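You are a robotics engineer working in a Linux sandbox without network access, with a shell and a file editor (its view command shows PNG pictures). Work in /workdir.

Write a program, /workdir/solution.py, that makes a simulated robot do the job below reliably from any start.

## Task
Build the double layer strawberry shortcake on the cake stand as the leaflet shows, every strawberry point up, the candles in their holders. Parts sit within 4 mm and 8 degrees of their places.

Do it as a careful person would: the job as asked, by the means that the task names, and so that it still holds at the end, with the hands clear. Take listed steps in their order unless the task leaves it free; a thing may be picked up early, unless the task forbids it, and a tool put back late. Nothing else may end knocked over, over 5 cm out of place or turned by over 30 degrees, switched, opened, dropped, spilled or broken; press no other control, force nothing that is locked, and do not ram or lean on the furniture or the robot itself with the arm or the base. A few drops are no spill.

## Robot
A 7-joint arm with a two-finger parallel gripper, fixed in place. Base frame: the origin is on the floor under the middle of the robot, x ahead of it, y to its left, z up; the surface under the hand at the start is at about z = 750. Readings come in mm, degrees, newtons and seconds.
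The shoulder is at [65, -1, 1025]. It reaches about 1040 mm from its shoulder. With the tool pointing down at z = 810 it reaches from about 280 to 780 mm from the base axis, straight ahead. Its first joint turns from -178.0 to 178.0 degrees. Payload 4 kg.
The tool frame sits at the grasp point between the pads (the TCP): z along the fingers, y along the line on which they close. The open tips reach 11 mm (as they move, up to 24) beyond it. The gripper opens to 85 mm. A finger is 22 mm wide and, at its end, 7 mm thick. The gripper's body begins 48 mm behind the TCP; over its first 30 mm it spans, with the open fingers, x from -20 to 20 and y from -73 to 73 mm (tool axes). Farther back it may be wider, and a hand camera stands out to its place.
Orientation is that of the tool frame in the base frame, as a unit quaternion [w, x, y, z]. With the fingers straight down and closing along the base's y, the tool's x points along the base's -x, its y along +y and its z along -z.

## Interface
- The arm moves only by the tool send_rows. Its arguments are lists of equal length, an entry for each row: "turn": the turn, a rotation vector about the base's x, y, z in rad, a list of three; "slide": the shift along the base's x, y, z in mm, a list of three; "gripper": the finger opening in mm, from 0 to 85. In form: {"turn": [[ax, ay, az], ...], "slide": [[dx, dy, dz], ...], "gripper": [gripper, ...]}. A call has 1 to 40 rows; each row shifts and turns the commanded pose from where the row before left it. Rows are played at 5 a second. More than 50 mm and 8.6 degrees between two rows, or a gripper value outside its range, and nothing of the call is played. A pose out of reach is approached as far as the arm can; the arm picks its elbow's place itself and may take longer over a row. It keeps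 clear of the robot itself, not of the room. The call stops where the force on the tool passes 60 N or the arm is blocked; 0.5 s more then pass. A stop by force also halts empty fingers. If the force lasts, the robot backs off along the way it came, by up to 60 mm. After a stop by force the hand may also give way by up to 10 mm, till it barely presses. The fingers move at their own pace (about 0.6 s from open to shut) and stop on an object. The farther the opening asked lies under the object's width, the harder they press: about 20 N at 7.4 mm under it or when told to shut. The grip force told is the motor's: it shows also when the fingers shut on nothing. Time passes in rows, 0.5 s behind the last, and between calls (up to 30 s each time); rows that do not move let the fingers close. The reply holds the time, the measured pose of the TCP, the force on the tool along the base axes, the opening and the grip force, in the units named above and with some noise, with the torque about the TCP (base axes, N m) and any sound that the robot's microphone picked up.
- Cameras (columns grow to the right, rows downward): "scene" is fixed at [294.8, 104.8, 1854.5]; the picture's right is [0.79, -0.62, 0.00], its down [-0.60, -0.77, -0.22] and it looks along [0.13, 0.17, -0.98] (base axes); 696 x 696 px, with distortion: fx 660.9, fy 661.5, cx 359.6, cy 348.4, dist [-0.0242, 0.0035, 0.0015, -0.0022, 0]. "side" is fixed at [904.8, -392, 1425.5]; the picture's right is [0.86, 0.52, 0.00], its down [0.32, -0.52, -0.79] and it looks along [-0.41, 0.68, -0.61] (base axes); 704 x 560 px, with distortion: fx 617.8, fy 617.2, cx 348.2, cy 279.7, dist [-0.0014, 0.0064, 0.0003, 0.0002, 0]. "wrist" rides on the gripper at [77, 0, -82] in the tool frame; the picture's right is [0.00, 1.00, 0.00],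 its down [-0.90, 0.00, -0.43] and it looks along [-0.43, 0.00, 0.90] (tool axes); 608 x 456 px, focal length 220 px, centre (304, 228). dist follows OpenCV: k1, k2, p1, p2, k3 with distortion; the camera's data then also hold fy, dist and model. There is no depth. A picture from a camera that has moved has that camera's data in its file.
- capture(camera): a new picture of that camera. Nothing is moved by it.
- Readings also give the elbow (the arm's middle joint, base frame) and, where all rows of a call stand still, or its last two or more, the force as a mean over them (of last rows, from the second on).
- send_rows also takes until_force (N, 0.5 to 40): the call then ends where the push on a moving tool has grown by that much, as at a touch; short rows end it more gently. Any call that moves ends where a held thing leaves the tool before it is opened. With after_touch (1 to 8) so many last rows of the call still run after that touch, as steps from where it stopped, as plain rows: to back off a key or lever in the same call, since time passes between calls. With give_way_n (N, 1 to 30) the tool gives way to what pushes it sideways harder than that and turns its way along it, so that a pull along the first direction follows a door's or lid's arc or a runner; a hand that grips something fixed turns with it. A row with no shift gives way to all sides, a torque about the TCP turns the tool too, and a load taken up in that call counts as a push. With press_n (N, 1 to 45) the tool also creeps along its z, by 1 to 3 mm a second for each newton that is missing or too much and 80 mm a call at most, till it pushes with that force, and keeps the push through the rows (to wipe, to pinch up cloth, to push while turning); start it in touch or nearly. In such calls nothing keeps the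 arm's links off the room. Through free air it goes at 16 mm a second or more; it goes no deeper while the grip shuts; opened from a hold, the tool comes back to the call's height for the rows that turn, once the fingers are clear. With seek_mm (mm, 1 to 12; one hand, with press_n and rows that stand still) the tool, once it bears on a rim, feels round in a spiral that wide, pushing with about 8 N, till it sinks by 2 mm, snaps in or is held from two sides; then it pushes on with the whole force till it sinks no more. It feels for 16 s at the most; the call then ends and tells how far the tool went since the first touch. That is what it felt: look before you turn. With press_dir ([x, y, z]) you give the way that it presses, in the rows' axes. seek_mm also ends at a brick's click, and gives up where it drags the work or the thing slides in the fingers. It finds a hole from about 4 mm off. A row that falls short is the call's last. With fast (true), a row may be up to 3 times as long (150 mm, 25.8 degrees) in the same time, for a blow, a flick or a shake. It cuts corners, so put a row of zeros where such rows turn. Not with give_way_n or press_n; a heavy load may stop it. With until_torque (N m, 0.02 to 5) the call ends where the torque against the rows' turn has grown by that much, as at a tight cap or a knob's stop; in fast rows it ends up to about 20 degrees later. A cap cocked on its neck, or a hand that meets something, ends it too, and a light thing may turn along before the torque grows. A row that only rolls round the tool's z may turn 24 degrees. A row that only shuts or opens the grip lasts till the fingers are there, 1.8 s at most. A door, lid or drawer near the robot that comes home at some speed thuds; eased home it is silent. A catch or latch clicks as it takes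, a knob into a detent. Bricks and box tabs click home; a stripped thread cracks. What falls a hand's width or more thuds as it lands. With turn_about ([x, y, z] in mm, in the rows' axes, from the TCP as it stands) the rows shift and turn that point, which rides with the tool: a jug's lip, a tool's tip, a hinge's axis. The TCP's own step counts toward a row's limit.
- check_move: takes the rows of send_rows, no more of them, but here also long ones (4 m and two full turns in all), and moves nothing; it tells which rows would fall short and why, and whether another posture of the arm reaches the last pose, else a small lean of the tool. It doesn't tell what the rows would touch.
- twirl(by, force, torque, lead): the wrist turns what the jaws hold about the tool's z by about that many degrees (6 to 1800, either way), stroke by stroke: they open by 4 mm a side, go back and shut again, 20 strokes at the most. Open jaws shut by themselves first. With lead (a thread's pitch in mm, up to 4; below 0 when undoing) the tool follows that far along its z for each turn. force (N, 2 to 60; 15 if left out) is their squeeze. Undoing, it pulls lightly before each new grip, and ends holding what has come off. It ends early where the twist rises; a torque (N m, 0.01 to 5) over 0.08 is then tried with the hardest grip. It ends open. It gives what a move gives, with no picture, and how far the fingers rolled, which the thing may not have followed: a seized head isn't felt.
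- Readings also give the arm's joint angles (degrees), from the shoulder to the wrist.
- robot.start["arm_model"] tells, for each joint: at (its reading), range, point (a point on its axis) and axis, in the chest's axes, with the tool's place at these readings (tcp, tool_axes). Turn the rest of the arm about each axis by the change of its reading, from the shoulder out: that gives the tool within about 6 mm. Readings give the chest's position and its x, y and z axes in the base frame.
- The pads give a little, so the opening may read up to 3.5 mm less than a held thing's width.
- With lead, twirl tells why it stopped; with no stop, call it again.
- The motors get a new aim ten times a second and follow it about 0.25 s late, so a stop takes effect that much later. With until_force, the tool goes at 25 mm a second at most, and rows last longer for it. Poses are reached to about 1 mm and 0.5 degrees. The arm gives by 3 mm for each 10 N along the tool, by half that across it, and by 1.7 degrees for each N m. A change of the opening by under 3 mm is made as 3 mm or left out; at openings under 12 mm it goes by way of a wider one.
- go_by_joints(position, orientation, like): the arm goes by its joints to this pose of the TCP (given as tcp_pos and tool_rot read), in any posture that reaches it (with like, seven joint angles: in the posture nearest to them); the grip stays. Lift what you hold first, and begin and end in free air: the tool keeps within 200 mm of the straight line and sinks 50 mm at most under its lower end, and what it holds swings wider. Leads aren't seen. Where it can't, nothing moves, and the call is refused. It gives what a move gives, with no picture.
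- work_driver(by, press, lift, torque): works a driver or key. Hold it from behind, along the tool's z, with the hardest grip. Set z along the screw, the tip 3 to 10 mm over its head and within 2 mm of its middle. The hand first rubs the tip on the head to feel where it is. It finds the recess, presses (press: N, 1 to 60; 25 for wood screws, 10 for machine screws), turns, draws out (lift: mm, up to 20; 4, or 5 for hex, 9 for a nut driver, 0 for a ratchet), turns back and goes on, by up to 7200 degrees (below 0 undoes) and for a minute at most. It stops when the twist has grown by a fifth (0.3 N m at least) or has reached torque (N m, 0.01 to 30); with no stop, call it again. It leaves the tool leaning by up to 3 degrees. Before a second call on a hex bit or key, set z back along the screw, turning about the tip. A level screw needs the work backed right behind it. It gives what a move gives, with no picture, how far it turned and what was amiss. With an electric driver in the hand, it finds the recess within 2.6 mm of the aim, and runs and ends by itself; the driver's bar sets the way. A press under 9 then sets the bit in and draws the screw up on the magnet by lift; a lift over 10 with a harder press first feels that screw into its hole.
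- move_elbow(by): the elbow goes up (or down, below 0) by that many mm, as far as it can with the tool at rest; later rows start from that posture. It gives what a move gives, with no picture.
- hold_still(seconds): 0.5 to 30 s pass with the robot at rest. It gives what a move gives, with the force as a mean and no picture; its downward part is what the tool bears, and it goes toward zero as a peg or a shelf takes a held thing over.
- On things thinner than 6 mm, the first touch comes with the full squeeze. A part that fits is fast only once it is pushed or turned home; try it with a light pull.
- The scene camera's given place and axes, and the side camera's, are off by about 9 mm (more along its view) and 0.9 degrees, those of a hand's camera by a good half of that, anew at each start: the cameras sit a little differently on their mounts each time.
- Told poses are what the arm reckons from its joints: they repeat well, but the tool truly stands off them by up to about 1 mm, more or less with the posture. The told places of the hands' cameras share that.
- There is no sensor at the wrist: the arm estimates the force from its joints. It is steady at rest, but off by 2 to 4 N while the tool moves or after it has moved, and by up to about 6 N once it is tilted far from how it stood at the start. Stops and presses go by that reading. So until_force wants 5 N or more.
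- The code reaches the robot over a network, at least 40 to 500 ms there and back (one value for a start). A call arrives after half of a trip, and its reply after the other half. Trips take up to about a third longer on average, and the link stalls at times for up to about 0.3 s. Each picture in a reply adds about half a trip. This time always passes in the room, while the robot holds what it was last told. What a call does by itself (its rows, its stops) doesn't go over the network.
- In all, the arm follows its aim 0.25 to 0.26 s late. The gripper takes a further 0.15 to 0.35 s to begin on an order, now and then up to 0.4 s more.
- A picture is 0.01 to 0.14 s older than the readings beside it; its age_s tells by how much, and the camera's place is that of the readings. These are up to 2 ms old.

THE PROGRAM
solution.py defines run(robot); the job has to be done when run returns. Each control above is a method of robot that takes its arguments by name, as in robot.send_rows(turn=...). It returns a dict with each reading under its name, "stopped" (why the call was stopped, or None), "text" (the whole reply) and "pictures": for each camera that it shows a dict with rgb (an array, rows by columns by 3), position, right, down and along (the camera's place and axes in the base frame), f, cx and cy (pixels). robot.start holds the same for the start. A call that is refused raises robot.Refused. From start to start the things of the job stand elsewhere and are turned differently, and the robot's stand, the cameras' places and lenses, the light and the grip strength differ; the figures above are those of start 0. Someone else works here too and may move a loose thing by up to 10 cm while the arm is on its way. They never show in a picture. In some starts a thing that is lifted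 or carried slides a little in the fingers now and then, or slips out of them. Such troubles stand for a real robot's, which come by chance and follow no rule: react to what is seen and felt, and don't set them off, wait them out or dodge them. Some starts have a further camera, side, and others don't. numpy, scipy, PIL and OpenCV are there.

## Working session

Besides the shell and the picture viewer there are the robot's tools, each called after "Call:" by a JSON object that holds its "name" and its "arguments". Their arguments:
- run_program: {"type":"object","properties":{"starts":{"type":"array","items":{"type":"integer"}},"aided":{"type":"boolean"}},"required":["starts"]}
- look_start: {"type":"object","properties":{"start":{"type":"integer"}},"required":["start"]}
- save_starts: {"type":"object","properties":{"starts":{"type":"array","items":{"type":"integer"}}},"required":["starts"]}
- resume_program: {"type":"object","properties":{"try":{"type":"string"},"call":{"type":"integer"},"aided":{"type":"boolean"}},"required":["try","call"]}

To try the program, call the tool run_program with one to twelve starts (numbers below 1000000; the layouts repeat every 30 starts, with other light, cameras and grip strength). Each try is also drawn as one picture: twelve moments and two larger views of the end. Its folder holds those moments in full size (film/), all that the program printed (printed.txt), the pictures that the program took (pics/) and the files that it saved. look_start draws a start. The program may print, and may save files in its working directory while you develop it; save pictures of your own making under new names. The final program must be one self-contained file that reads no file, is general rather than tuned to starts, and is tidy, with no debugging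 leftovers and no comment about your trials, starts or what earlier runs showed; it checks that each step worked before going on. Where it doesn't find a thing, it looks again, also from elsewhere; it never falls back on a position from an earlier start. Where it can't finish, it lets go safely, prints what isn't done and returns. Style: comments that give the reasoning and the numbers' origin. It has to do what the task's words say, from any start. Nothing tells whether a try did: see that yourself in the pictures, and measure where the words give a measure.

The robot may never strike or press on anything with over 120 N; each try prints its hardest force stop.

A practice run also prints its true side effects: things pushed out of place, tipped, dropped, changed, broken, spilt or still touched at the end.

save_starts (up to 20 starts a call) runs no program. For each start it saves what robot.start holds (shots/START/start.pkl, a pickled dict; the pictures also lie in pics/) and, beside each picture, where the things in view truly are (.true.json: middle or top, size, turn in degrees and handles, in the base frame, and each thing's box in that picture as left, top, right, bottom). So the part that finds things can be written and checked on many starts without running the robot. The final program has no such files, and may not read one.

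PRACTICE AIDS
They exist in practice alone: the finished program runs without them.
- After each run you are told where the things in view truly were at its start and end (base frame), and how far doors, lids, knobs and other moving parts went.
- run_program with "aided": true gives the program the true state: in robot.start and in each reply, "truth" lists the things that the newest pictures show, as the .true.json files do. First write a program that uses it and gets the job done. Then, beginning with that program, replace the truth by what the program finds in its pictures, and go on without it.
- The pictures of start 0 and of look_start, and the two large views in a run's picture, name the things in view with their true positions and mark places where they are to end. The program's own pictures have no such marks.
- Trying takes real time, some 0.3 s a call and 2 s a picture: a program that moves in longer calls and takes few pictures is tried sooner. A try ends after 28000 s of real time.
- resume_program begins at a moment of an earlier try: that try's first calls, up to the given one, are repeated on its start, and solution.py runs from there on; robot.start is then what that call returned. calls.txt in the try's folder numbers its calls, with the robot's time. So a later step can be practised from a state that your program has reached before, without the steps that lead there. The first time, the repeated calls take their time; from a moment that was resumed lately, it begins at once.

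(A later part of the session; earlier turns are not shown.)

View /tmp/z328.png

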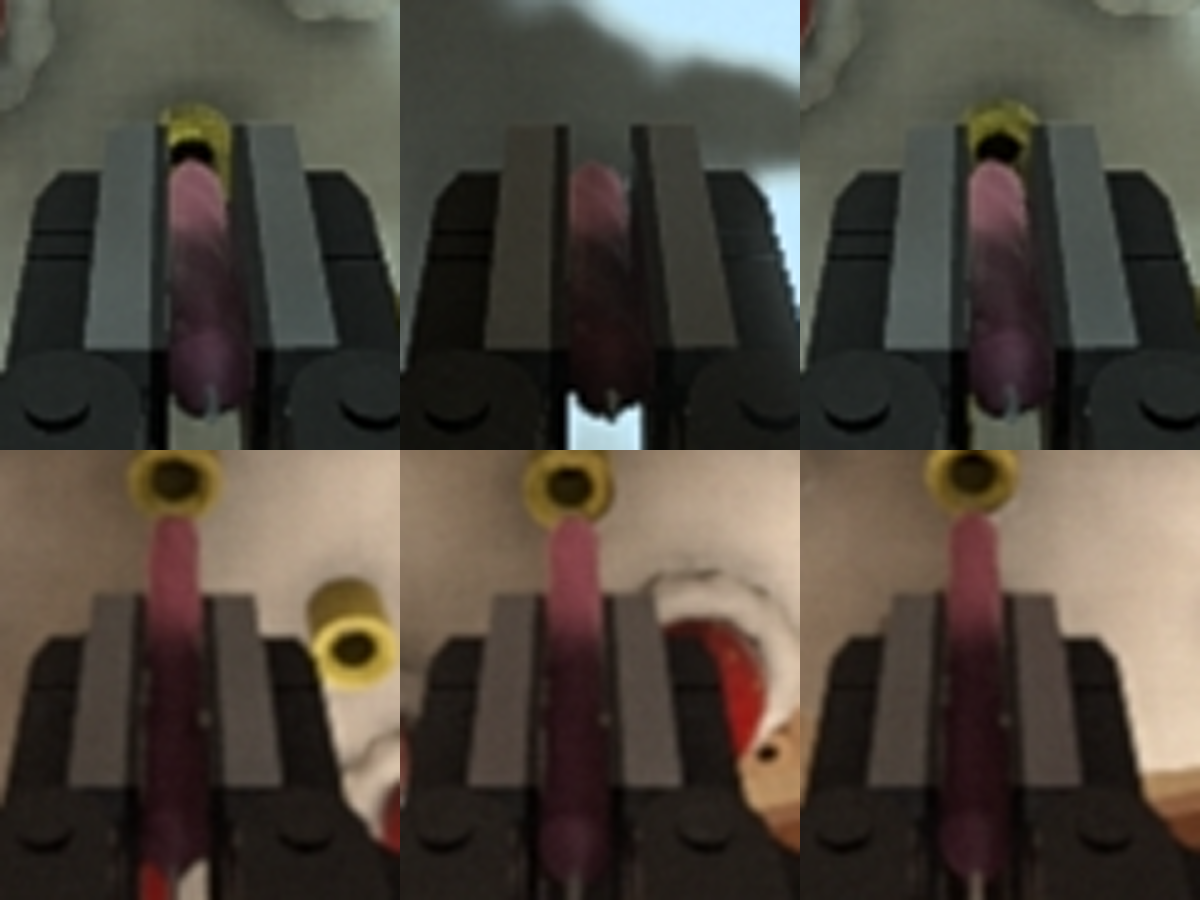

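```bash
cd /workdir; wc -l src/*.py solution.py; grep -n "def " src/p6_job.py; cat dev/sc4.py
```

```text
   148 src/a1.py
    93 src/p1_geometry.py
    98 src/p2_kit.py
   283 src/p3_vision.py
   205 src/p4_hand.py
   304 src/p5_bench.py
   577 src/p6_job.py
  1560 solution.py
  3268 total
11:def rolled(layer, holder, radius, angle):
17:def misfit(layer, goal):
22:def plan_nudges(layer, goal):
38:def berry_grasps(berry, azimuth, leans=(0,), asides=(0,)):
44:def righting_lean(in_hand):
49:def holding(in_hand, foot, rot):
58:    def goal_of(self, layer, z):
63:    def nudge(self, layer, knob, push):
78:    def centre(self, layer, z):
93:    def draw_bottom(self, z):
124:    def place_bottom(self):
137:    def pinch_holder(self, holder, firmer):
166:    def carry_top(self, z, firmer):
190:    def place_top(self):
205:    def clearest(self, poses, opening, approach, margin=1.5, way_out=0.):
217:    def shows_held(self, view, in_hand):
222:    def take_berry(self, berry, grasp):
245:    def take_candle(self, candle, grasp):
259:    def put_on_tin(self, shape, in_hand):
279:    def stray_grasp(self, berry):
302:    def recover_berry(self):
334:    def pick_berry(self, twist):
353:    def place_berry(self, layer, place):
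380:    def fill(self, layer, place):
397:    def check_berries(self, layer):
409:    def lay_berries(self, layer, empty):
422:    def pick_lying_candle(self, candle):
441:    def pick_candle(self, lost):
474:    def feel_candle(self, in_hand):
490:    def insert_candle(self, in_hand, holder):
518:    def seated(self, view, foot):
522:    def place_candle(self, holder):
533:    def place_candles(self):
538:    def check_cake(self):
547:    def let_go(self):
557:def run(robot):
from sc2 import *
P=lambda s:[tuple(map(float,x.split(','))) for x in s.split()]
S=(547,365)
score(312,S,(547,365),(547,365),P('548,289 494,311 471,365 494,419 547,440 601,419 623,364 601,311'),P('496,416 617,383 529,296 567,435 478,346'))
score(313,S,(548,365),(547,365),P('549,289 494,311 472,365 493,419 548,441 601,418 623,364 601,311'),P('496,415 617,383 528,295 566,434 477,346'),-45,-46)
score(314,(545,370),(545,370),(544,369),P('546,294 492,316 469,370 491,424 545,446 599,424 620,371 599,317'),P('493,420 613,388 527,301 562,439 476,351'))
score(315,(541,373),(540,374),(541,375),P('540,298 486,321 465,374 488,428 542,451 594,428 616,374 593,319'),P('491,426 612,391 522,306 561,444 472,357'),-46,-46)
score(316,S,(548,365),(548,364),P('548,290 494,311 472,366 493,418 548,440 601,418 623,365 600,311'),P('496,415 617,383 530,294 566,435 478,345'))
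score(317,S,(547,365),(547,365),P('547,289 493,311 472,366 494,420 548,441 601,419 624,366 600,312'),P('496,416 617,384 529,296 566,435 478,346'))
score(318,S,(547,365),(548,365),P('547,289 495,311 472,365 494,418 548,441 602,418 623,365 601,311'),P('497,416 618,384 530,296 566,435 479,346'))
score(319,S,(547,365),(548,365),P('547,290 493,312 471,365 493,420 548,441 601,419 622,365 600,311'),P('497,416 617,383 530,296 567,434 479,347'))
score(320,(565,344),(565,344),(565,344),P('566,269 512,292 489,345 512,398 566,420 620,397 641,344 620,291'),P('515,395 635,361 547,275 585,413 496,325'),-45,-46)
score(321,(554,365),(554,365),(554,365),P('554,290 500,312 478,365 500,419 554,441 607,418 629,365 607,312'),P('503,415 624,383 536,296 574,434 485,346'))
score(322,S,(547,365),(547,365),P('547,288 494,312 471,366 493,419 546,440 601,418 623,364 601,312'),P('496,415 617,384 529,295 566,435 478,346'))
score(323,S,(547,365),(546,365),P('548,289 494,312 472,366 494,419 548,441 602,418 623,364 601,311'),P('496,416 616,383 528,295 565,434 477,346'))
```

```bash
cd /workdir; awk '/def pick_candle/,0' src/p6_job.py
```

```text
    def pick_candle(self, lost):
        """Takes the next candle; one that was lost goes first. Returns its pose in the tool frame."""
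        loose = self.loose['candle']
        for _ in range(4 * (lost or not loose)):
            candle = self.find_stray(CANDLES)
            if candle is None:
                break
            if min(tilt_of(candle), 180 - tilt_of(candle)) < 15:   # it is back in a socket, or in a holder
                middle = placed(candle, 34 * UP)
                on_cake = apart(middle, self.top.pos) < LAYER_RADIUS
                loose.insert(0, at(middle, self.top.pos[2] + HOLDER_HEIGHT - SOCKET_DEPTH if on_cake else self.board + CANDLE_FOOT))
                break
            in_hand = self.pick_lying_candle(candle)
            if -25 < righting_lean(in_hand) < 115 and (in_hand.pos @ in_hand.rot)[2] < -35:   # its foot is free, and can point down
                return in_hand
            self.put_on_tin(CANDLE, in_hand)
        if not loose:
            raise Trouble('no loose candle was found')
        candle = standing(loose.pop(0))
        # Turned as it will be over the cake, the hand errs alike at both ends of the way.
        # Other turns and leans are for a candle that stands close to the cake.
        rots = [pointing(azimuth_of(self.top.pos) + turn, lean) for lean in (0, 20, 35) for turn in sorted(range(-120, 121, 30), key=abs)]
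        grasp = self.clearest([Pose(candle.pos + CANDLE_GRIP * UP, rot) for rot in rots], 22., 25.)
        if grasp is None:
            raise Trouble('a candle stands where the fingers have no room')
        self.travel(shifted(grasp, 55 * UP), 22.)
        seen, share = fit([self.look()], CANDLE_TOP, candle, (0, 1), (10, 4, 2))
        if share < .55:
            raise Dropped('the candle is no longer where it was')
        in_hand = self.take_candle(seen, shifted(grasp, seen.pos - candle.pos))
        self.hand.rise(30, 50.)
        return in_hand

    def feel_candle(self, in_hand):
        """A picture cannot tell a candle that slid down from one that swung. Touching the tin with its
        foot gives the height, and then the picture gives the rest. Returns its pose in the tool frame."""
        hand, tin = self.hand, self.bottom.tin
        rot = pointing(azimuth_of(tin), righting_lean(in_hand))
        self.travel(holding(in_hand, tin + 15 * UP, rot))
        if hand.move(holding(in_hand, tin - 12 * UP, rot), 8., until_force=6):
            raise Trouble('the held candle did not touch the tin')
        candle = chain(hand.pose, in_hand)
        in_hand = chain(inverse(hand.pose), Pose(at(candle.pos, tin[2]), candle.rot))
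        hand.rise(20)
        view = self.look()
        candle, _ = fit([view], CANDLE_END, chain(hand.pose, in_hand), (0, 1), (14, 6, 2))
        candle, _ = fit([view], CANDLE, candle, (0, 1, 3, 4), (14, 6, 2))
        return chain(inverse(hand.pose), candle)

    def insert_candle(self, in_hand, holder):
        hand = self.hand
        seat = holder + (HOLDER_HEIGHT - SOCKET_DEPTH) * UP
        for slack in (1.8, 2.3, 2.8, 3.5):   # the candle's tapered foot finds the hole from about 2 mm off
            rots = [pointing(azimuth_of(self.top.pos) + turn, righting_lean(in_hand)) for turn in (0, 25, -25, 50, -50)]
            home = self.clearest([holding(in_hand, placed(self.top, seat), rot) for rot in rots], 18., 55.)
            if home is None:
                raise Trouble('there is no room for the hand at a holder')
            view = self.approach(self.top, shifted(home, 28 * UP))
            expected = chain(hand.pose, in_hand)
            candle, share = fit([view], CANDLE_END, expected, (0, 1), (12, 5, 2))
            # Seen against the holder, the foot seems 1 mm nearer to the camera than it is (measured).
            seen = candle.pos - flat(azimuth_of(view.camera.pos - candle.pos))
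            if share > .45 and apart(seen, expected.pos) < slack:
                # Candle and holders are measured in one picture, so that the arm's and the camera's errors cancel.
                foot = placed(fit_near(view, self.top), seat)
                home = shifted(hand.pose, foot - seen)
                hand.move(shifted(home, (SOCKET_DEPTH + 3) * UP), 50.)
                hand.settle(shifted(home, (SOCKET_DEPTH + 3) * UP))
                hand.move(home, 12., until_force=7)
                if hand.pose.pos[2] < home.pos[2] + 2:
                    hand.release(18)
                    hand.move(backed(hand.pose, 55), 80.)
                    return foot
                hand.rise(20)
            in_hand = self.feel_candle(in_hand)
        raise Trouble('a candle would not go into its holder')

    def seated(self, view, foot):
        candle, share = fit([view], CANDLE_TOP, standing(foot), (0, 1), (4, 2))
        return share > .5 and apart(candle.pos, foot) < 2.5

    def place_candle(self, holder):
        for attempt in range(6):
            try:
                foot = self.insert_candle(self.pick_candle(lost=attempt > 0), holder)
            except Dropped:
                continue
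            if self.seated(self.look(), foot):
                self.fixed['candle'].append(foot)
                return
        raise Trouble('a candle could not be placed')

    def place_candles(self):
        # The farthest holder first: then the hand and its camera have the others to themselves.
        for holder in sorted(self.top.knobs, key=lambda holder: -apart(placed(self.top, holder), np.zeros(2))):
            self.place_candle(holder)

    def check_cake(self):
        """Whatever the last steps may have knocked is put right."""
        self.lay_berries(self.top, [])
        view = self.look_down(self.top.pos + 70 * self.behind, 230., 0.)
        if not all(self.seated(view, foot) for foot in self.fixed['candle']):
            raise Trouble('a candle does not stand in its holder')

    # ----- all of it -----

    def let_go(self):
        """Sets down what is still held where it is, and takes the hand away."""
        hand = self.hand
        hand.forget()
        if hand.holds():
            hand.move(Pose(at(hand.pose.pos, self.board + TIP), hand.pose.rot), 15., until_force=5)
            hand.release(min(hand.width + 12, 85))
        self.withdraw()


def run(robot):
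    job = Job(robot)
    steps = [('finding the parts', job.survey),
             ('the bottom layer', job.place_bottom),
             ('the eight lower berries', lambda: job.lay_berries(job.bottom, job.bottom.places)),
             ('the top layer', job.place_top),
             ('the six upper berries', lambda: job.lay_berries(job.top, job.top.places)),
             ('the candles', job.place_candles),
             ('the last check', job.check_cake)]
    for k, (_, step) in enumerate(steps):
        try:
            step()
        except (Trouble, robot.Refused) as trouble:
            print(f'Stopped, as {trouble}. Not done:', ', '.join(name for name, _ in steps[k:]))
            break
    else:
        print('The cake is built.')
    try:
        job.let_go()
    except (Trouble, robot.Refused) as trouble:
        print(f'The hand could not be taken away, as {trouble}.')
```

```bash
cd /workdir; d=$(ls -d runs/100_*328*); echo $d; sed -n 365,430p $d/calls.txt | cut -c1-220; cat $d/printed.txt | tail -20; ls $d; ls $d/pics | tail -20
```

```text
runs/100_start328
365 716.3 s send_rows
366 717.6 s send_rows
367 719.4 s send_rows
368 721.1 s send_rows
369 723.1 s send_rows
370 723.3 s capture
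371 727.6 s send_rows
372 727.9 s capture
373 732.4 s send_rows
374 732.6 s capture
375 736.9 s send_rows
376 738.3 s send_rows
377 739.6 s send_rows
378 741.0 s send_rows
379 743.2 s send_rows
380 745.3 s send_rows
381 750.1 s send_rows
382 750.4 s capture
383 755.7 s send_rows
384 760.1 s send_rows
385 761.6 s send_rows
386 761.9 s capture
387 766.6 s send_rows
388 766.9 s capture
389 772.0 s send_rows
390 776.5 s send_rows
391 778.0 s send_rows
392 778.3 s capture
393 783.0 s send_rows
394 783.2 s capture
395 788.5 s send_rows
396 793.1 s send_rows
397 794.7 s send_rows
398 795.0 s capture
399 799.7 s send_rows
400 800.0 s capture
401 805.0 s send_rows
402 809.6 s send_rows
403 811.2 s send_rows
404 811.4 s capture
405 815.5 s send_rows
406 817.3 s send_rows
407 820.8 s send_rows
Stopped, as a candle would not go into its holder. Not done: the candles, the last check
calls.txt
film
film.png
pics
printed.txt
solution.py
419_wrist.json
419_wrist.png
421_wrist.json
421_wrist.png
430_wrist.json
430_wrist.png
434_wrist.json
434_wrist.png
436_wrist.json
436_wrist.png
440_wrist.json
440_wrist.png
443_wrist.json
443_wrist.png
447_wrist.json
447_wrist.png
449_wrist.json
449_wrist.png
453_wrist.json
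453_wrist.png
```

```bash
cd /workdir; cat src/p2_kit.py; sed -n 1,283p src/p3_vision.py
```

```text
# ---------------------------------------------------------------------------------------------
# The kit. Sizes were measured in calibrated hand-camera pictures and by touch. Where a thing
# stands, and how high the board lies, is never assumed: that is looked up in every run.
# ---------------------------------------------------------------------------------------------

STAND_RADIUS = 122.7
RIM_HEIGHT = 28.7         # the stand's rim, above the board
DISH_HEIGHT = 24.2        # the floor of its dish, above the board
TIN_RADIUS = 62.          # each layer waits on an upturned tin that stands loose on the board
TIN_HEIGHT = 28.
LAYER_RADIUS = 97.5
LAYER_THICKNESS = 38.     # a layer's frame sits in the middle of its upper face
PEAK_HEIGHT = 32.6        # the cream peaks of the bottom layer, which carry the top layer
HOLDER_HEIGHT = 14.2
BERRY_WIDTH = 27.4
CANDLE_FOOT = 9.          # above the board, while the candle stands in its socket
SOCKET_DEPTH = 13.        # so much of it is hidden there, and again in its holder

PEAKS = [flat(22.5 + 45 * k, 80.) for k in range(8)]
GAPS = [flat(45 * k, 76.) for k in range(8)]          # the lower berries go between the peaks
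RINGS = [flat(60 * k, 72.) for k in range(6)]         # the upper ones into rings of cream
HOLDERS = [flat(90 + 120 * k, 27.) for k in range(3)]

# A shape is a list of convex parts. `contrast` is the mix of red, green and blue that is higher
# inside the part's outline than outside it, or None where the light decides which side is darker.
Part = namedtuple('Part', 'cloud contrast')


def lathe(profile, contrast, centre=np.zeros(3), steps=36):
    """A round part, from its (height, radius) pairs."""
    angles = np.linspace(0, 360, steps, endpoint=False)
    return Part(np.array([centre + flat(a, r) + z * UP for z, r in profile for a in angles]), contrast)


STAND = [lathe([(RIM_HEIGHT, STAND_RADIUS)], (-1, 0, 1), steps=120)]
PEAK_PARTS = [[lathe([(3.4, 15.5), (30.4, 10.2)], None, 1.007 * peak)] for peak in PEAKS]
MOUND = [lathe([(10., 37.3)], None, steps=60)]   # of cream, in the middle of the bottom layer
HOLDER_PARTS = ([lathe([(HOLDER_HEIGHT, 4.3)], (-1, -1, 0), holder) for holder in HOLDERS]
                + [lathe([(0, 7.7), (HOLDER_HEIGHT, 7.7)], (0, 1, -1.2), holder) for holder in HOLDERS])
RING_PARTS = [[lathe([(4.8, 14.4)], (-1, -1, -1), ring), lathe([(5.6, 20.6)], (1, 1, 1), ring)] for ring in RINGS]
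BERRY = [lathe([(-1.2, 5.9), (.8, 8.5), (2.3, 10.6), (3.8, 12.1), (6, 13.2), (8.2, 13.6), (11, 13.7), (13.5, 13.3),
                (16, 12.5), (19.6, 11), (23.7, 8.8), (26.5, 6.8), (28.9, 4.6)], (.6, -1, 0))]
# A candle's frame sits at its foot. Besides the whole of it, there is what stands out of a socket
# or holder, and what stands out of the fingers.
CANDLE = [lathe([(0, 2.), (3, 3.8), (65.5, 3.8), (68.5, 2.)], (1, -2, 1), steps=24)]
CANDLE_TOP = [lathe([(SOCKET_DEPTH, 3.85), (65.5, 3.8), (68.5, 2.)], (1, -2, 1), steps=24)]
CANDLE_END = [lathe([(0, 2.), (3, 3.8), (28, 3.8)], (1, -2, 1), steps=24)]


class Layer:
    """A sponge layer, and where it was last seen. It serves wherever a pose does."""

    pos = rot = None
    tin = None         # the middle of its tin's upper face
    touched = False    # until it is, it lies right over that tin
    strain = np.eye(3)

    @property
    def pose(self):
        return Pose(self.pos, self.rot)

    def note(self, pose):
        self.pos, self.rot = pose
        if not self.touched:
            self.tin = self.pos - LAYER_THICKNESS * UP

    def deform(self, strain):
        """From now on, all that is on the layer is taken to be moved by this matrix."""
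        self.strain = strain
        self.shape = [Part(part.cloud @ strain, part.contrast) for part in type(self).shape]
        self.knobs = [knob @ strain for knob in type(self).knobs]

    def aim(self, pose):
        """Moves the berries' places toward those of an unsquashed layer at this pose, as far as the cream lets them."""
        seats = np.array(type(self).places) @ self.strain
        ways = placed(chain(inverse(self), pose), type(self).places) - seats
        self.places = [seat + way * self.play / max(np.linalg.norm(way), self.play) for seat, way in zip(seats, ways)]


class BottomLayer(Layer):
    shape = sum(PEAK_PARTS, []) + MOUND
    marks = list(zip(PEAKS, PEAK_PARTS))   # these show how far it is squashed
    period = 45                            # it looks the same after a turn by so much
    places, play = GAPS, 3.                # of its berries, and how far the cream lets them be off these
    # What it is nudged by: the knobs, their width, and how high above the layer the tips meet them.
    knobs, knob_width, knob_height = PEAKS, 26.5, 8.
    friction_radius = 82.                  # from how far pushes of known length turn it


class TopLayer(Layer):
    shape = HOLDER_PARTS + sum(RING_PARTS, [])
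    marks = list(zip(RINGS, RING_PARTS))
    period = 120
    places, play = [ring + UP for ring in RINGS], .5   # a berry sits 1 mm high in its ring
    knobs, knob_width, knob_height = HOLDERS, 15.4, 6.
    friction_radius = 59.


class View:
    """A picture and its camera. `mount` corrects the told camera pose, in the camera's axes."""

    def __init__(self, picture, mount=np.zeros(6)):
        axes = np.column_stack([picture['right'], picture['down'], picture['along']])
        self.told = Pose(np.array(picture['position'], float), Rotation.from_matrix(axes).as_matrix())
        self.camera = varied(self.told, mount)
        self.focal = np.array([picture['f'], picture.get('fy', picture['f'])])
        # The told centre counts from the corner of the first pixel, arrays from its middle.
        self.centre = np.array([picture['cx'], picture['cy']]) - .5
        self.rgb = cv2.GaussianBlur(picture['rgb'].astype(np.float32), (0, 0), .7)
        # Ratios of colours are differences of logarithms; the offset calms the grain in the dark.
        self.log = np.log(self.rgb + 10)

    def project(self, points, camera=None):
        camera = self.camera if camera is None else camera
        local = (points - camera.pos) @ camera.rot
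        return local[..., :2] / np.maximum(local[..., 2:], 1.) * self.focal + self.centre

    def ray(self, pixel):
        return self.camera.rot @ np.append((pixel - self.centre) / self.focal, 1.)

    def on_level(self, pixel, z):
        ray = self.ray(pixel)
        return self.camera.pos + ray * (z - self.camera.pos[2]) / ray[2]

    def shows(self, pixels, margin=2):
        size = np.array(self.rgb.shape[1::-1])
        return np.all((pixels >= margin) & (pixels < size - 1 - margin), axis=-1)


def sample(image, pixels):
    """The image's values at an array (rows, columns, 2) of pixels."""
    return cv2.remap(image, pixels.astype(np.float32), None, cv2.INTER_LINEAR, borderMode=cv2.BORDER_REPLICATE)


def outline(view, part, pose):
    """Evenly spread points on a part's outline, in the body's frame, and their outward normals in the picture."""
    pixels = view.project(placed(pose, part.cloud))
    corner = cv2.convexHull(pixels.astype(np.float32), returnPoints=False).ravel()
    corner = np.append(corner, corner[0])
    sides = np.diff(pixels[corner], axis=0)
    length = np.linalg.norm(sides, axis=1) + 1e-9
    ends = np.cumsum(length)
    along = np.linspace(0, ends[-1], int(np.clip(ends[-1] / 2.5, 20, 160)), endpoint=False)
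    k = np.searchsorted(ends, along)
    rest = ((ends[k] - along) / length[k])[:, None]
    points = part.cloud[corner[k]] * rest + part.cloud[corner[k + 1]] * (1 - rest)
    return points, sides[k, ::-1] * [1, -1] / length[k, None]


Edges = namedtuple('Edges', 'view points normals pixels weights')


def find_edges(view, shape, pose, reach):
    """For each point of the outline, the strongest step of colour within `reach` pixels across it."""
    offsets = np.arange(-reach - 1, reach + 1.01, .5)
    middles = offsets[1:-1]
    found = []
    for part in shape:
        points, normals = outline(view, part, pose)
        pixels = view.project(placed(pose, points))
        profile = sample(view.rgb, pixels[:, None] + normals[:, None] * offsets[:, None])
        step = profile[:, :-2] - profile[:, 2:]
        step = np.linalg.norm(step, axis=2) if part.contrast is None else np.maximum(step @ part.contrast, 1e-6)
        best = middles[np.argmax(step * np.exp(-.5 * (middles / reach) ** 2), axis=1)]
        step = step * (abs(middles - best[:, None]) <= 1.5)
        height = step.max(axis=1)
        crest = np.maximum(step - .5 * height[:, None], 0) + 1e-9
        # Faint steps count less; 3 grey levels a pixel is about the cameras' grain.
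        weights = np.minimum(height / max(np.median(height), 3.), 1.) * view.shows(pixels)
        found.append((points, normals, pixels + normals * (crest @ middles / crest.sum(axis=1))[:, None], weights))
    return Edges(view, *map(np.concatenate, zip(*found)))


def edge_gaps(edges, pose, camera=None):
    """How many pixels each found edge lies inside the body's outline."""
    return ((edges.view.project(placed(pose, edges.points), camera) - edges.pixels) * edges.normals).sum(axis=1)


def fit(views, shape, pose, free, reaches=(6, 3, 2)):
    """Moves a shape's outline onto the edges in the pictures. `free` lists the entries of `varied`
    that may change. Returns the pose and the share of the outline that then lies on an edge."""
    basis = np.eye(6)[list(free)]
    for reach in reaches:
        found = [find_edges(view, shape, pose, reach) for view in views]
        weights = np.concatenate([edges.weights for edges in found])

        def gaps(x):
            return np.concatenate([edge_gaps(edges, varied(pose, x @ basis)) for edges in found])

        # The faint pull toward no change keeps a freedom that the pictures do not show at rest.
        x = least_squares(lambda x: np.append(weights * gaps(x), .02 * x), np.zeros(len(basis)),
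                          loss='cauchy', f_scale=reach / 4, max_nfev=15).x
        share = np.mean(weights * (abs(gaps(x)) < 1))
        pose = varied(pose, x @ basis)
    return pose, share


def blobs(mask, least):
    """The pixels of each patch of the mask that has at least so many."""
    labels, _ = ndimage.label(ndimage.binary_fill_holes(mask))
    found = []
    for k, box in enumerate(ndimage.find_objects(labels)):
        rows, columns = np.nonzero(labels[box] == k + 1)
        if len(rows) >= least:
            found.append(np.column_stack([columns + box[1].start, rows + box[0].start]))
    return found


def find_discs(view, mix, z, radius, around, span, hidden=.25):
    """Level discs whose `mix` of log colours is higher than that of their surroundings, the clearest
    first, as (contrast, centre). The contrast must hold all the way round but for the `hidden`
    share, which the corners of the leaflet and the links of the arm do not manage."""
    cell = 4
    steps = np.arange(-span - radius, span + radius, cell)
    grid = np.dstack([*np.meshgrid(steps + around[0], steps + around[1]), np.full((len(steps),) * 2, z)])
    pixels = view.project(grid)
    plan = ndimage.gaussian_filter(sample(view.log @ np.float32(mix), pixels), 1.)

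    def beside(angle, distance):
        return np.roll(plan, -np.round(flat(angle, distance / cell)[1::-1]).astype(int), axis=(0, 1))

    falls = [beside(a, radius - 12) - beside(a, radius + 12) for a in range(0, 360, 15)]
    score = np.quantile(falls, hidden, axis=0) + .1 * np.mean(falls, axis=0)
    score *= view.shows(pixels) & (np.linalg.norm(grid[..., :2] - around[:2], axis=2) < span)
    peaks = (score == ndimage.maximum_filter(score, int(2 * radius / cell))) & (score > .1)
    return sorted(zip(score[peaks], grid[peaks]), key=lambda disc: -disc[0])


def fit_layer(view, layer, z, span=21):
    """Fits a layer that lies level at this height, within `span` of where it was and turned any way.
    Returns its pose, and by how many standard deviations that beats the other poses tried."""
    slopes = np.dstack([cv2.Sobel(view.log, -1, *order) for order in ((1, 0), (0, 1))])
    edginess = ndimage.gaussian_filter(np.sqrt(np.linalg.norm(slopes, axis=2)), 1.)
    edginess -= ndimage.gaussian_filter(edginess, 5.)
    if isinstance(layer, BottomLayer):   # its berries would pass for peaks
        edginess[ndimage.binary_dilation(red_mask(view), iterations=4)] = 0
    steps = np.arange(-span, span + 1, 3.)
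    shifts = np.array([[x, y, 0] for x in steps for y in steps])
    poses = [standing(at(layer.pos, z), yaw_of(layer) + turn) for turn in np.arange(-layer.period / 2, layer.period / 2, 2.5)]
    outlines = [placed(pose, np.concatenate([outline(view, part, pose)[0] for part in layer.shape])) for pose in poses]
    scores = np.array([sample(edginess, view.project(points + shifts[:, None])).mean(axis=1) for points in outlines])
    turn, shift = np.unravel_index(scores.argmax(), scores.shape)
    pose, _ = fit([view], layer.shape, shifted(poses[turn], shifts[shift]), (0, 1, 5), (4, 3, 2, 2))
    return pose, (scores.max() - scores.mean()) / scores.std()


def fit_near(view, layer, spot=np.zeros(3)):
    """A layer's pose for close work at a spot of it, by the parts there alone: a ring, or the holders round its middle."""
    parts = [part for part in layer.shape if apart(part.cloud.mean(axis=0), spot) < 28]
    return fit([view], parts, layer.pose, (0, 1), (4, 2))[0] if parts else layer.pose


def strain_of(view, layer):
    """A pinch can leave the whole sponge a few percent narrower, which takes its marks out of their
    circle. Returns that as a matrix. Up to 0.7 % is what a layer that was never touched seems to have."""
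    spots = np.array([spot[:2] for spot, _ in layer.marks])
    seen = np.array([placed(chain(inverse(layer), fit([view], parts, layer.pose, (0, 1))[0]), spot)[:2] for spot, parts in layer.marks])
    _, (wide, narrow), axes = np.linalg.svd(np.linalg.lstsq(spots, seen, rcond=None)[0])
    across = at(axes[1], 0)
    return np.eye(3) - max(1 - narrow / wide - .007, 0) * np.outer(across, across)


def pinkness(view):
    """log(R B / G G): about 0 for wood, cream and steel, 0.5 to 0.9 for the candles, over 1 for the
    berries and under -0.6 for the holders. The median takes out the camera's colour cast."""
    pink = view.log @ np.float32([1, -2, 1])
    return pink - np.median(pink)


def red_mask(view):
    """Berries are the only things both pinker than a candle and twice as red as blue."""
    red = (pinkness(view) > .6) & (view.log[..., 0] - view.log[..., 2] > .75)
    return ndimage.binary_opening(ndimage.binary_fill_holes(red), iterations=2)


def pink_mask(view):
    pink = (pinkness(view) > .35) & (view.log[..., 0] - view.log[..., 2] < .9) & (view.rgb[..., 0] > 60)
    return pink & ~ndimage.binary_dilation(red_mask(view), iterations=4)


def covered(view, shape, poses):
    """The pixels of things at these poses."""
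    mask = np.zeros(view.rgb.shape[:2], np.uint8)
    for pose in poses:
        pixels = view.project(placed(pose, shape[0].cloud))
        if view.shows(pixels).any():
            cv2.fillConvexPoly(mask, cv2.convexHull(np.clip(pixels, -2000, 2000).round().astype(np.int32)), 1)
    return mask > 0


def crossing(views, patches):
    """The point that is nearest to the rays through the middles of the patches."""
    rays = [view.ray(patch.mean(axis=0)) for view, patch in zip(views, patches)]
    across = [np.eye(3) - np.outer(ray, ray) / (ray @ ray) for ray in rays]
    return np.linalg.solve(sum(across), sum(a @ view.camera.pos for a, view in zip(across, views)))


def fit_stray_berry(views, patches):
    """Tries the berry standing, lying in eight directions and upside down, and keeps the best fit.
    Its outline is nearly round from any side, so a close call goes to standing, as most do."""
    middle = crossing(views, patches)
    axes = [UP, -UP] + [flat(azimuth) for azimuth in range(0, 360, 45)]
    return max((fit(views, BERRY, pointed(middle - 13 * axis, axis), range(5), (5, 3, 2, 2)) for axis in axes),
               key=lambda fitted: fitted[1] + .07 * (tilt_of(fitted[0]) < 12))


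def fit_stray_candle(views, patches):
    """The candle lies in the plane through each camera and the long axis of its patch. Its ends are
    shaped alike, so the wick has to tell which is the top."""
    planes = []
    for view, patch in zip(views, patches):
        middle = patch.mean(axis=0)
        _, spread, axes = np.linalg.svd(patch - middle, full_matrices=False)
        planes.append(np.cross(view.ray(middle), view.ray(middle + axes[0] * (spread[0] - spread[1]))))
    axis = np.linalg.svd(planes)[2][-1]
    middle = crossing(views, patches)
    # Where an end is hidden, the middle of the patch is not that of the candle.
    pose, share = max((fit(views, CANDLE, pointed(middle - half * axis, axis), range(5)) for half in (34, 24, 44)),
                      key=lambda fitted: fitted[1])

    def wick(candle):   # how much the line 2 to 6 mm beyond the top differs from both its sides
        total = 0.
        for view in views:
            pixels = view.project(placed(candle, np.outer(np.linspace(70.5, 74.5, 9), UP)))
            along = pixels[-1] - pixels[0]
            across = 2.5 * along[::-1] * [1, -1] / (np.linalg.norm(along) + 1e-9)
            left, line, right = sample(view.log, np.array([pixels - across, pixels, pixels + across])).mean(axis=2)
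            total += np.sqrt(np.maximum((line - left) * (line - right), 0)).mean()
        return total

    return max(pose, pointed(placed(pose, 68.5 * UP), -pose.rot[:, 2]), key=wick), share


# `area` is the least that counts as such a thing in a picture, in square mm: a third of a berry,
# and a fifth of a candle. `radius` is the height of its middle when it lies.
Kind = namedtuple('Kind', 'name shape mask area radius fit')
BERRIES = Kind('berry', BERRY, red_mask, 210., 13., fit_stray_berry)
CANDLES = Kind('candle', CANDLE, pink_mask, 100., 4., fit_stray_candle)


def find_rims(view, board, around, span=150, hidden=.25):
    """Roughly where the picture shows the stand, by its blue rim: a list of one place or none."""
    discs = find_discs(view, (-1, 0, 1), board + RIM_HEIGHT, STAND_RADIUS, around, span, hidden)
    # The rim's contrast with the board is about 0.6.
    return [at(centre, board) for contrast, centre in discs[:1] if contrast > .3]


def calibrate(views, stand):
    """Finds how the hand camera sits on its mount, from berries that stand on the board and were seen
    from many sides, and from the stand's wide rim, which tells distances best. Returns that and the
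    berries' places, or None."""
    board = stand.pos[2]
    shapes, spots, sightings = [], [], []
    for view in views:
        targets = [(BERRY, at(view.on_level(patch.mean(axis=0), board + 13), board), (4, 2), .7)
                   for patch in blobs(red_mask(view), 50) if view.shows(patch, 4).all()]
        targets += [(STAND, spot, (10, 4, 2), .8) for spot in find_rims(view, board, stand.pos)]
        for shape, spot, reaches, least in targets:
            pose, share = fit([view], shape, standing(spot), (0, 1, 2), reaches)
            if share > least and abs(pose.pos[2] - board) < 40:
                # The berries stand 7 cm apart, and the uncorrected camera errs by less than 3 cm.
                if all(apart(spot, other) > 30 for other in spots):
                    shapes.append(shape)
                    spots.append(spot)
                k = np.argmin([apart(spot, other) for other in spots])
                sightings.append((k, find_edges(view, shape, pose, 2)))
    if len(sightings) < 2 * len(spots) or len(spots) < 6:
        return None

    def gaps(x):
        return np.concatenate([edges.weights * edge_gaps(edges, standing(at(x[6 + 2 * k:], board)),
                                                         varied(edges.view.told, x[:6])) for k, edges in sightings])

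    x = np.append(np.zeros(6), np.array(spots)[:, :2])
    for loss in ('soft_l1', 'cauchy'):   # the second one lets go of a thing that was moved meanwhile
        x = least_squares(gaps, x, loss=loss, f_scale=.5, x_scale='jac', max_nfev=40).x
    if np.median(abs(gaps(x))) > .5:
        return None
    return x[:6], [at(spot, board) for shape, spot in zip(shapes, x[6:].reshape(-1, 2)) if shape is BERRY]
```

```bash
cd /workdir; sed -n 1,60p src/p6_job.py; sed -n 200,278p src/p6_job.py; cat src/p1_geometry.py
```

```text
# ---------------------------------------------------------------------------------------------
# The job
# ---------------------------------------------------------------------------------------------

BERRY_GRIP = 31.     # the TCP above a berry's base: the tips end under its widest part, and just above a ring
NARROW = 34.         # the opening for a fallen berry: that gets in between the cream and the other berries
CANDLE_GRIP = 56.    # the TCP above a candle's foot
HANG = 46.           # so steeply the top layer hangs when its weight is right under the pinched holder


def rolled(layer, holder, radius, angle):
    """A layer that is tipped up by this holder, about a line `radius` behind the middle of its underside."""
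    azimuth = yaw_of(layer) + azimuth_of(holder)
    return turned(layer, spin(flat(azimuth - 90), angle), layer.pos - flat(azimuth, radius) - LAYER_THICKNESS * UP)


def misfit(layer, goal):
    """How far the worst of the berries' places is off because the layer is. It counts toward their 4 mm."""
    return max(apart(placed(layer, place), placed(goal, place)) for place in layer.places)


def plan_nudges(layer, goal):
    """One or two pushes, as (knob, shift of the layer's middle), that bring the layer to the goal.
    A flat thing that is pushed slowly moves along the force, and turns by lever times shift over
    the square of its friction radius."""
    radius = layer.friction_radius
    wanted = np.append((goal.pos - layer.pos)[:2], radius * np.radians(wrap(yaw_of(goal) - yaw_of(layer))))
    plans = []
    for chosen in itertools.chain(itertools.combinations(layer.knobs, 1), itertools.combinations(layer.knobs, 2)):
        effect = np.hstack([[[1, 0], [0, 1], np.cross(UP, layer.rot @ knob)[:2] / radius] for knob in chosen])
        pushes = np.linalg.lstsq(effect, wanted, rcond=None)[0]
        # What is left over, plus the errors that the pushes bring in: 0.5 mm each and a tenth of their length.
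        error = np.linalg.norm(effect @ pushes - wanted) + .5 * len(chosen) + .1 * np.linalg.norm(pushes)
        plans.append((error, [(knob, at(push, 0)) for knob, push in zip(chosen, pushes.reshape(-1, 2))]))
    return min(plans, key=lambda plan: plan[0])[1]


def berry_grasps(berry, azimuth, leans=(0,), asides=(0,)):
    """Tool poses that take a berry 14 mm above its base, so far aside of the pads' middle; those near this azimuth first."""
    rots = [pointing(azimuth + turn + back, lean) for turn in sorted(range(-90, 90, 15), key=abs) for back in (0, 180) for lean in leans]
    return [Pose(placed(berry, 14 * UP) + rot @ (aside, 0, 14 - BERRY_GRIP), rot) for aside in asides for rot in rots]


def righting_lean(in_hand):
    """The lean of the tool at which a held thing is upright."""
    return np.degrees(np.arctan2(in_hand.rot[0, 2], -in_hand.rot[2, 2]))


def holding(in_hand, foot, rot):
    """The tool pose with these axes that puts a held thing's foot at `foot`."""
    return Pose(foot - rot @ in_hand.pos, rot)


class Job(Bench):

    # ----- the layers -----

    def goal_of(self, layer, z):
        """The leaflet shows the cake square to the row in which the kit is laid out. Of the turns
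        that look like that, the layer gets the smallest."""
            self.find_layer(layer, layer.tin[2] + LAYER_THICKNESS, self.board + LAYER_THICKNESS)
        raise Trouble('the top layer could not be carried onto the cake')

    # ----- taking up berries and candles -----

    def clearest(self, poses, opening, approach, margin=1.5, way_out=0.):
        """The first of the tool poses at which the hand is clear of everything, there, `approach` mm back along
        the fingers and shifted by `way_out`; else the nearest to that. None if even that is far from clear."""
        poses = [pose for pose in poses if in_reach(pose) and in_reach(backed(pose, approach))]
        rooms = []
        for pose in poses:
            stations = [backed(shifted(pose, by), back) for by in (0., way_out) for back in (0., approach)]
            rooms.append(self.headroom(stations, hand_points(opening), margin).min())
            if rooms[-1] > .5:
                return pose
        return poses[np.argmax(rooms)] if rooms and max(rooms) > -3 else None

    def shows_held(self, view, in_hand):
        """A berry is gripped too lightly for the force to tell whether it is still there. But 0.7 to 0.9
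        of its outline are red while it is, and under 0.1 once it stands 45 mm lower."""
        return red_mask(view)[covered(view, BERRY, [chain(self.hand.pose, in_hand)])].mean() > .45

    def take_berry(self, berry, grasp):
        """Returns the berry's pose in the tool frame. The fingers stop about 0.6 mm short of their order,
        so its very width gives about 1 N, ten times its weight. Told 1 mm less at once, they now and
        then jerk and dent it; so the order falls in small steps, each from a wider opening."""
        hand = self.hand
        width = np.ptp(placed(berry, BERRY[0].cloud) @ grasp.rot[:, 1])
        # One that does not stand free on the board has little room round it. It may also lean, and is then wider than it seems.
        awkward = berry.pos[2] > self.board + 2 or apart(grasp.pos, berry.pos) > 2
        if not hand.move(grasp, 90., **{'until_force': 6} if awkward else {}):
            hand.move(backed(grasp, 60))
            raise Dropped('a finger met something beside the berry')
        hand.settle(grasp)
        wider = (-1., -.4) if awkward else ()
        for less in (*wider, .1, .3, .5, .8, 1.1, 1.5, 1.9, 2.3, 2.8):
            hand.grip(width - less, 1)
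            if hand.mean_squeeze(2) > .55:
                in_hand = chain(inverse(hand.pose), berry)
                hand.carry(placed(in_hand, BERRY[0].cloud), lambda: self.shows_held(self.look(), in_hand))
                return in_hand
            hand.grip(width + 6, 1)
        hand.move(backed(grasp, 60))
        raise Dropped('there was no berry between the fingers')

    def take_candle(self, candle, grasp):
        """Returns the candle's pose in the tool frame. Wax takes the full grip."""
        hand = self.hand
        hand.move(grasp, 70.)
        hand.settle(grasp)
        hand.grip(0, 5)
        if not hand.holds():
            hand.release(26)
            hand.move(backed(grasp, 60))
            raise Dropped('there was no candle between the fingers')
        in_hand = chain(inverse(hand.pose), candle)
        hand.carry(placed(in_hand, CANDLE[0].cloud))
        return in_hand

    def put_on_tin(self, shape, in_hand):
        """Sets the held thing down on the free tin: upright if it is a berry and leaning the hand can
        right it, else lying so that it can be taken the right way round. The tin's height leaves
        room for a hand that leans by 80 degrees, and a berry rights itself from 20."""
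        hand, tin = self.hand, self.bottom.tin
        lean = righting_lean(in_hand)
        if shape is BERRY and -45 < lean < 150:   # a hand that leans backward is only in reach if it is turned aside
            rot = pointing(azimuth_of(tin) + 110 * (lean < 0), np.clip(lean, -25, 80))
        else:
            rot = pointing(azimuth_of(tin) + 90)
        pose = Pose(tin + 150 * UP - rot @ hand.load.mean(axis=0), rot)
        pose = shifted(pose, (1 - self.headroom([pose], np.vstack([hand_points(hand.width), hand.load]), 0.)[0]) * UP)
        self.travel(shifted(pose, 25 * UP))
        hand.move(pose, 30.)
        hand.release(hand.width + 12)
        hand.move(backed(pose, 45), 60.)
        self.look_down(tin)

    # ----- the berries -----

import contextlib
import itertools
from collections import namedtuple

import cv2
import numpy as np
from scipy import ndimage
from scipy.optimize import least_squares
from scipy.spatial.transform import Rotation

# ---------------------------------------------------------------------------------------------
# Geometry. Lengths are in mm, angles in degrees, forces in N, all in the base frame.
# ---------------------------------------------------------------------------------------------

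UP = np.array([0., 0., 1.])
Pose = namedtuple('Pose', 'pos rot')


def flat(azimuth, length=1.):
    """The level vector of this direction and length."""
    return length * np.array([np.cos(np.radians(azimuth)), np.sin(np.radians(azimuth)), 0.])


def azimuth_of(vector):
    return np.degrees(np.arctan2(vector[1], vector[0]))


def wrap(angle, period=360.):
    return (angle + period / 2) % period - period / 2


def at(point, z):
    """The point, moved to the height z."""
    return np.array([point[0], point[1], z], float)


def apart(a, b):
    """The distance of two points as seen from above."""
    return float(np.hypot(a[0] - b[0], a[1] - b[1]))


def spin(axis, angle):
    return Rotation.from_rotvec(np.radians(angle) * np.asarray(axis, float)).as_matrix()


def standing(pos, yaw=0.):
    return Pose(np.array(pos, float), spin(UP, yaw))


def pointed(pos, axis):
    """A pose of a round thing whose own z lies along `axis`."""
    return Pose(pos, spin(flat(azimuth_of(axis) + 90), np.degrees(np.arctan2(np.hypot(*axis[:2]), axis[2]))))


def yaw_of(pose):
    return azimuth_of(pose.rot[:, 0])


def tilt_of(pose):
    return np.degrees(np.arccos(np.clip(pose.rot[2, 2], -1, 1)))


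def placed(pose, points):
    """Points of a body's own frame, for the body at this pose."""
    return pose.pos + np.asarray(points, float) @ pose.rot.T


def chain(outer, inner):
    return Pose(placed(outer, inner.pos), outer.rot @ inner.rot)


def inverse(pose):
    return Pose(-pose.pos @ pose.rot, pose.rot.T)


def turned(pose, rot, pivot):
    return Pose(pivot + rot @ (pose.pos - pivot), rot @ pose.rot)


def shifted(pose, by):
    return Pose(pose.pos + by, pose.rot)


def between(start, end, share):
    turn = Rotation.from_matrix(end.rot @ start.rot.T).as_rotvec(degrees=True)
    return Pose(start.pos + (end.pos - start.pos) * share, spin(turn, share) @ start.rot)


def varied(pose, change):
    """The pose, shifted by change[:3] and turned by change[3:] along and about its own axes."""
    return chain(pose, Pose(change[:3], spin(change[3:], 1.)))
```

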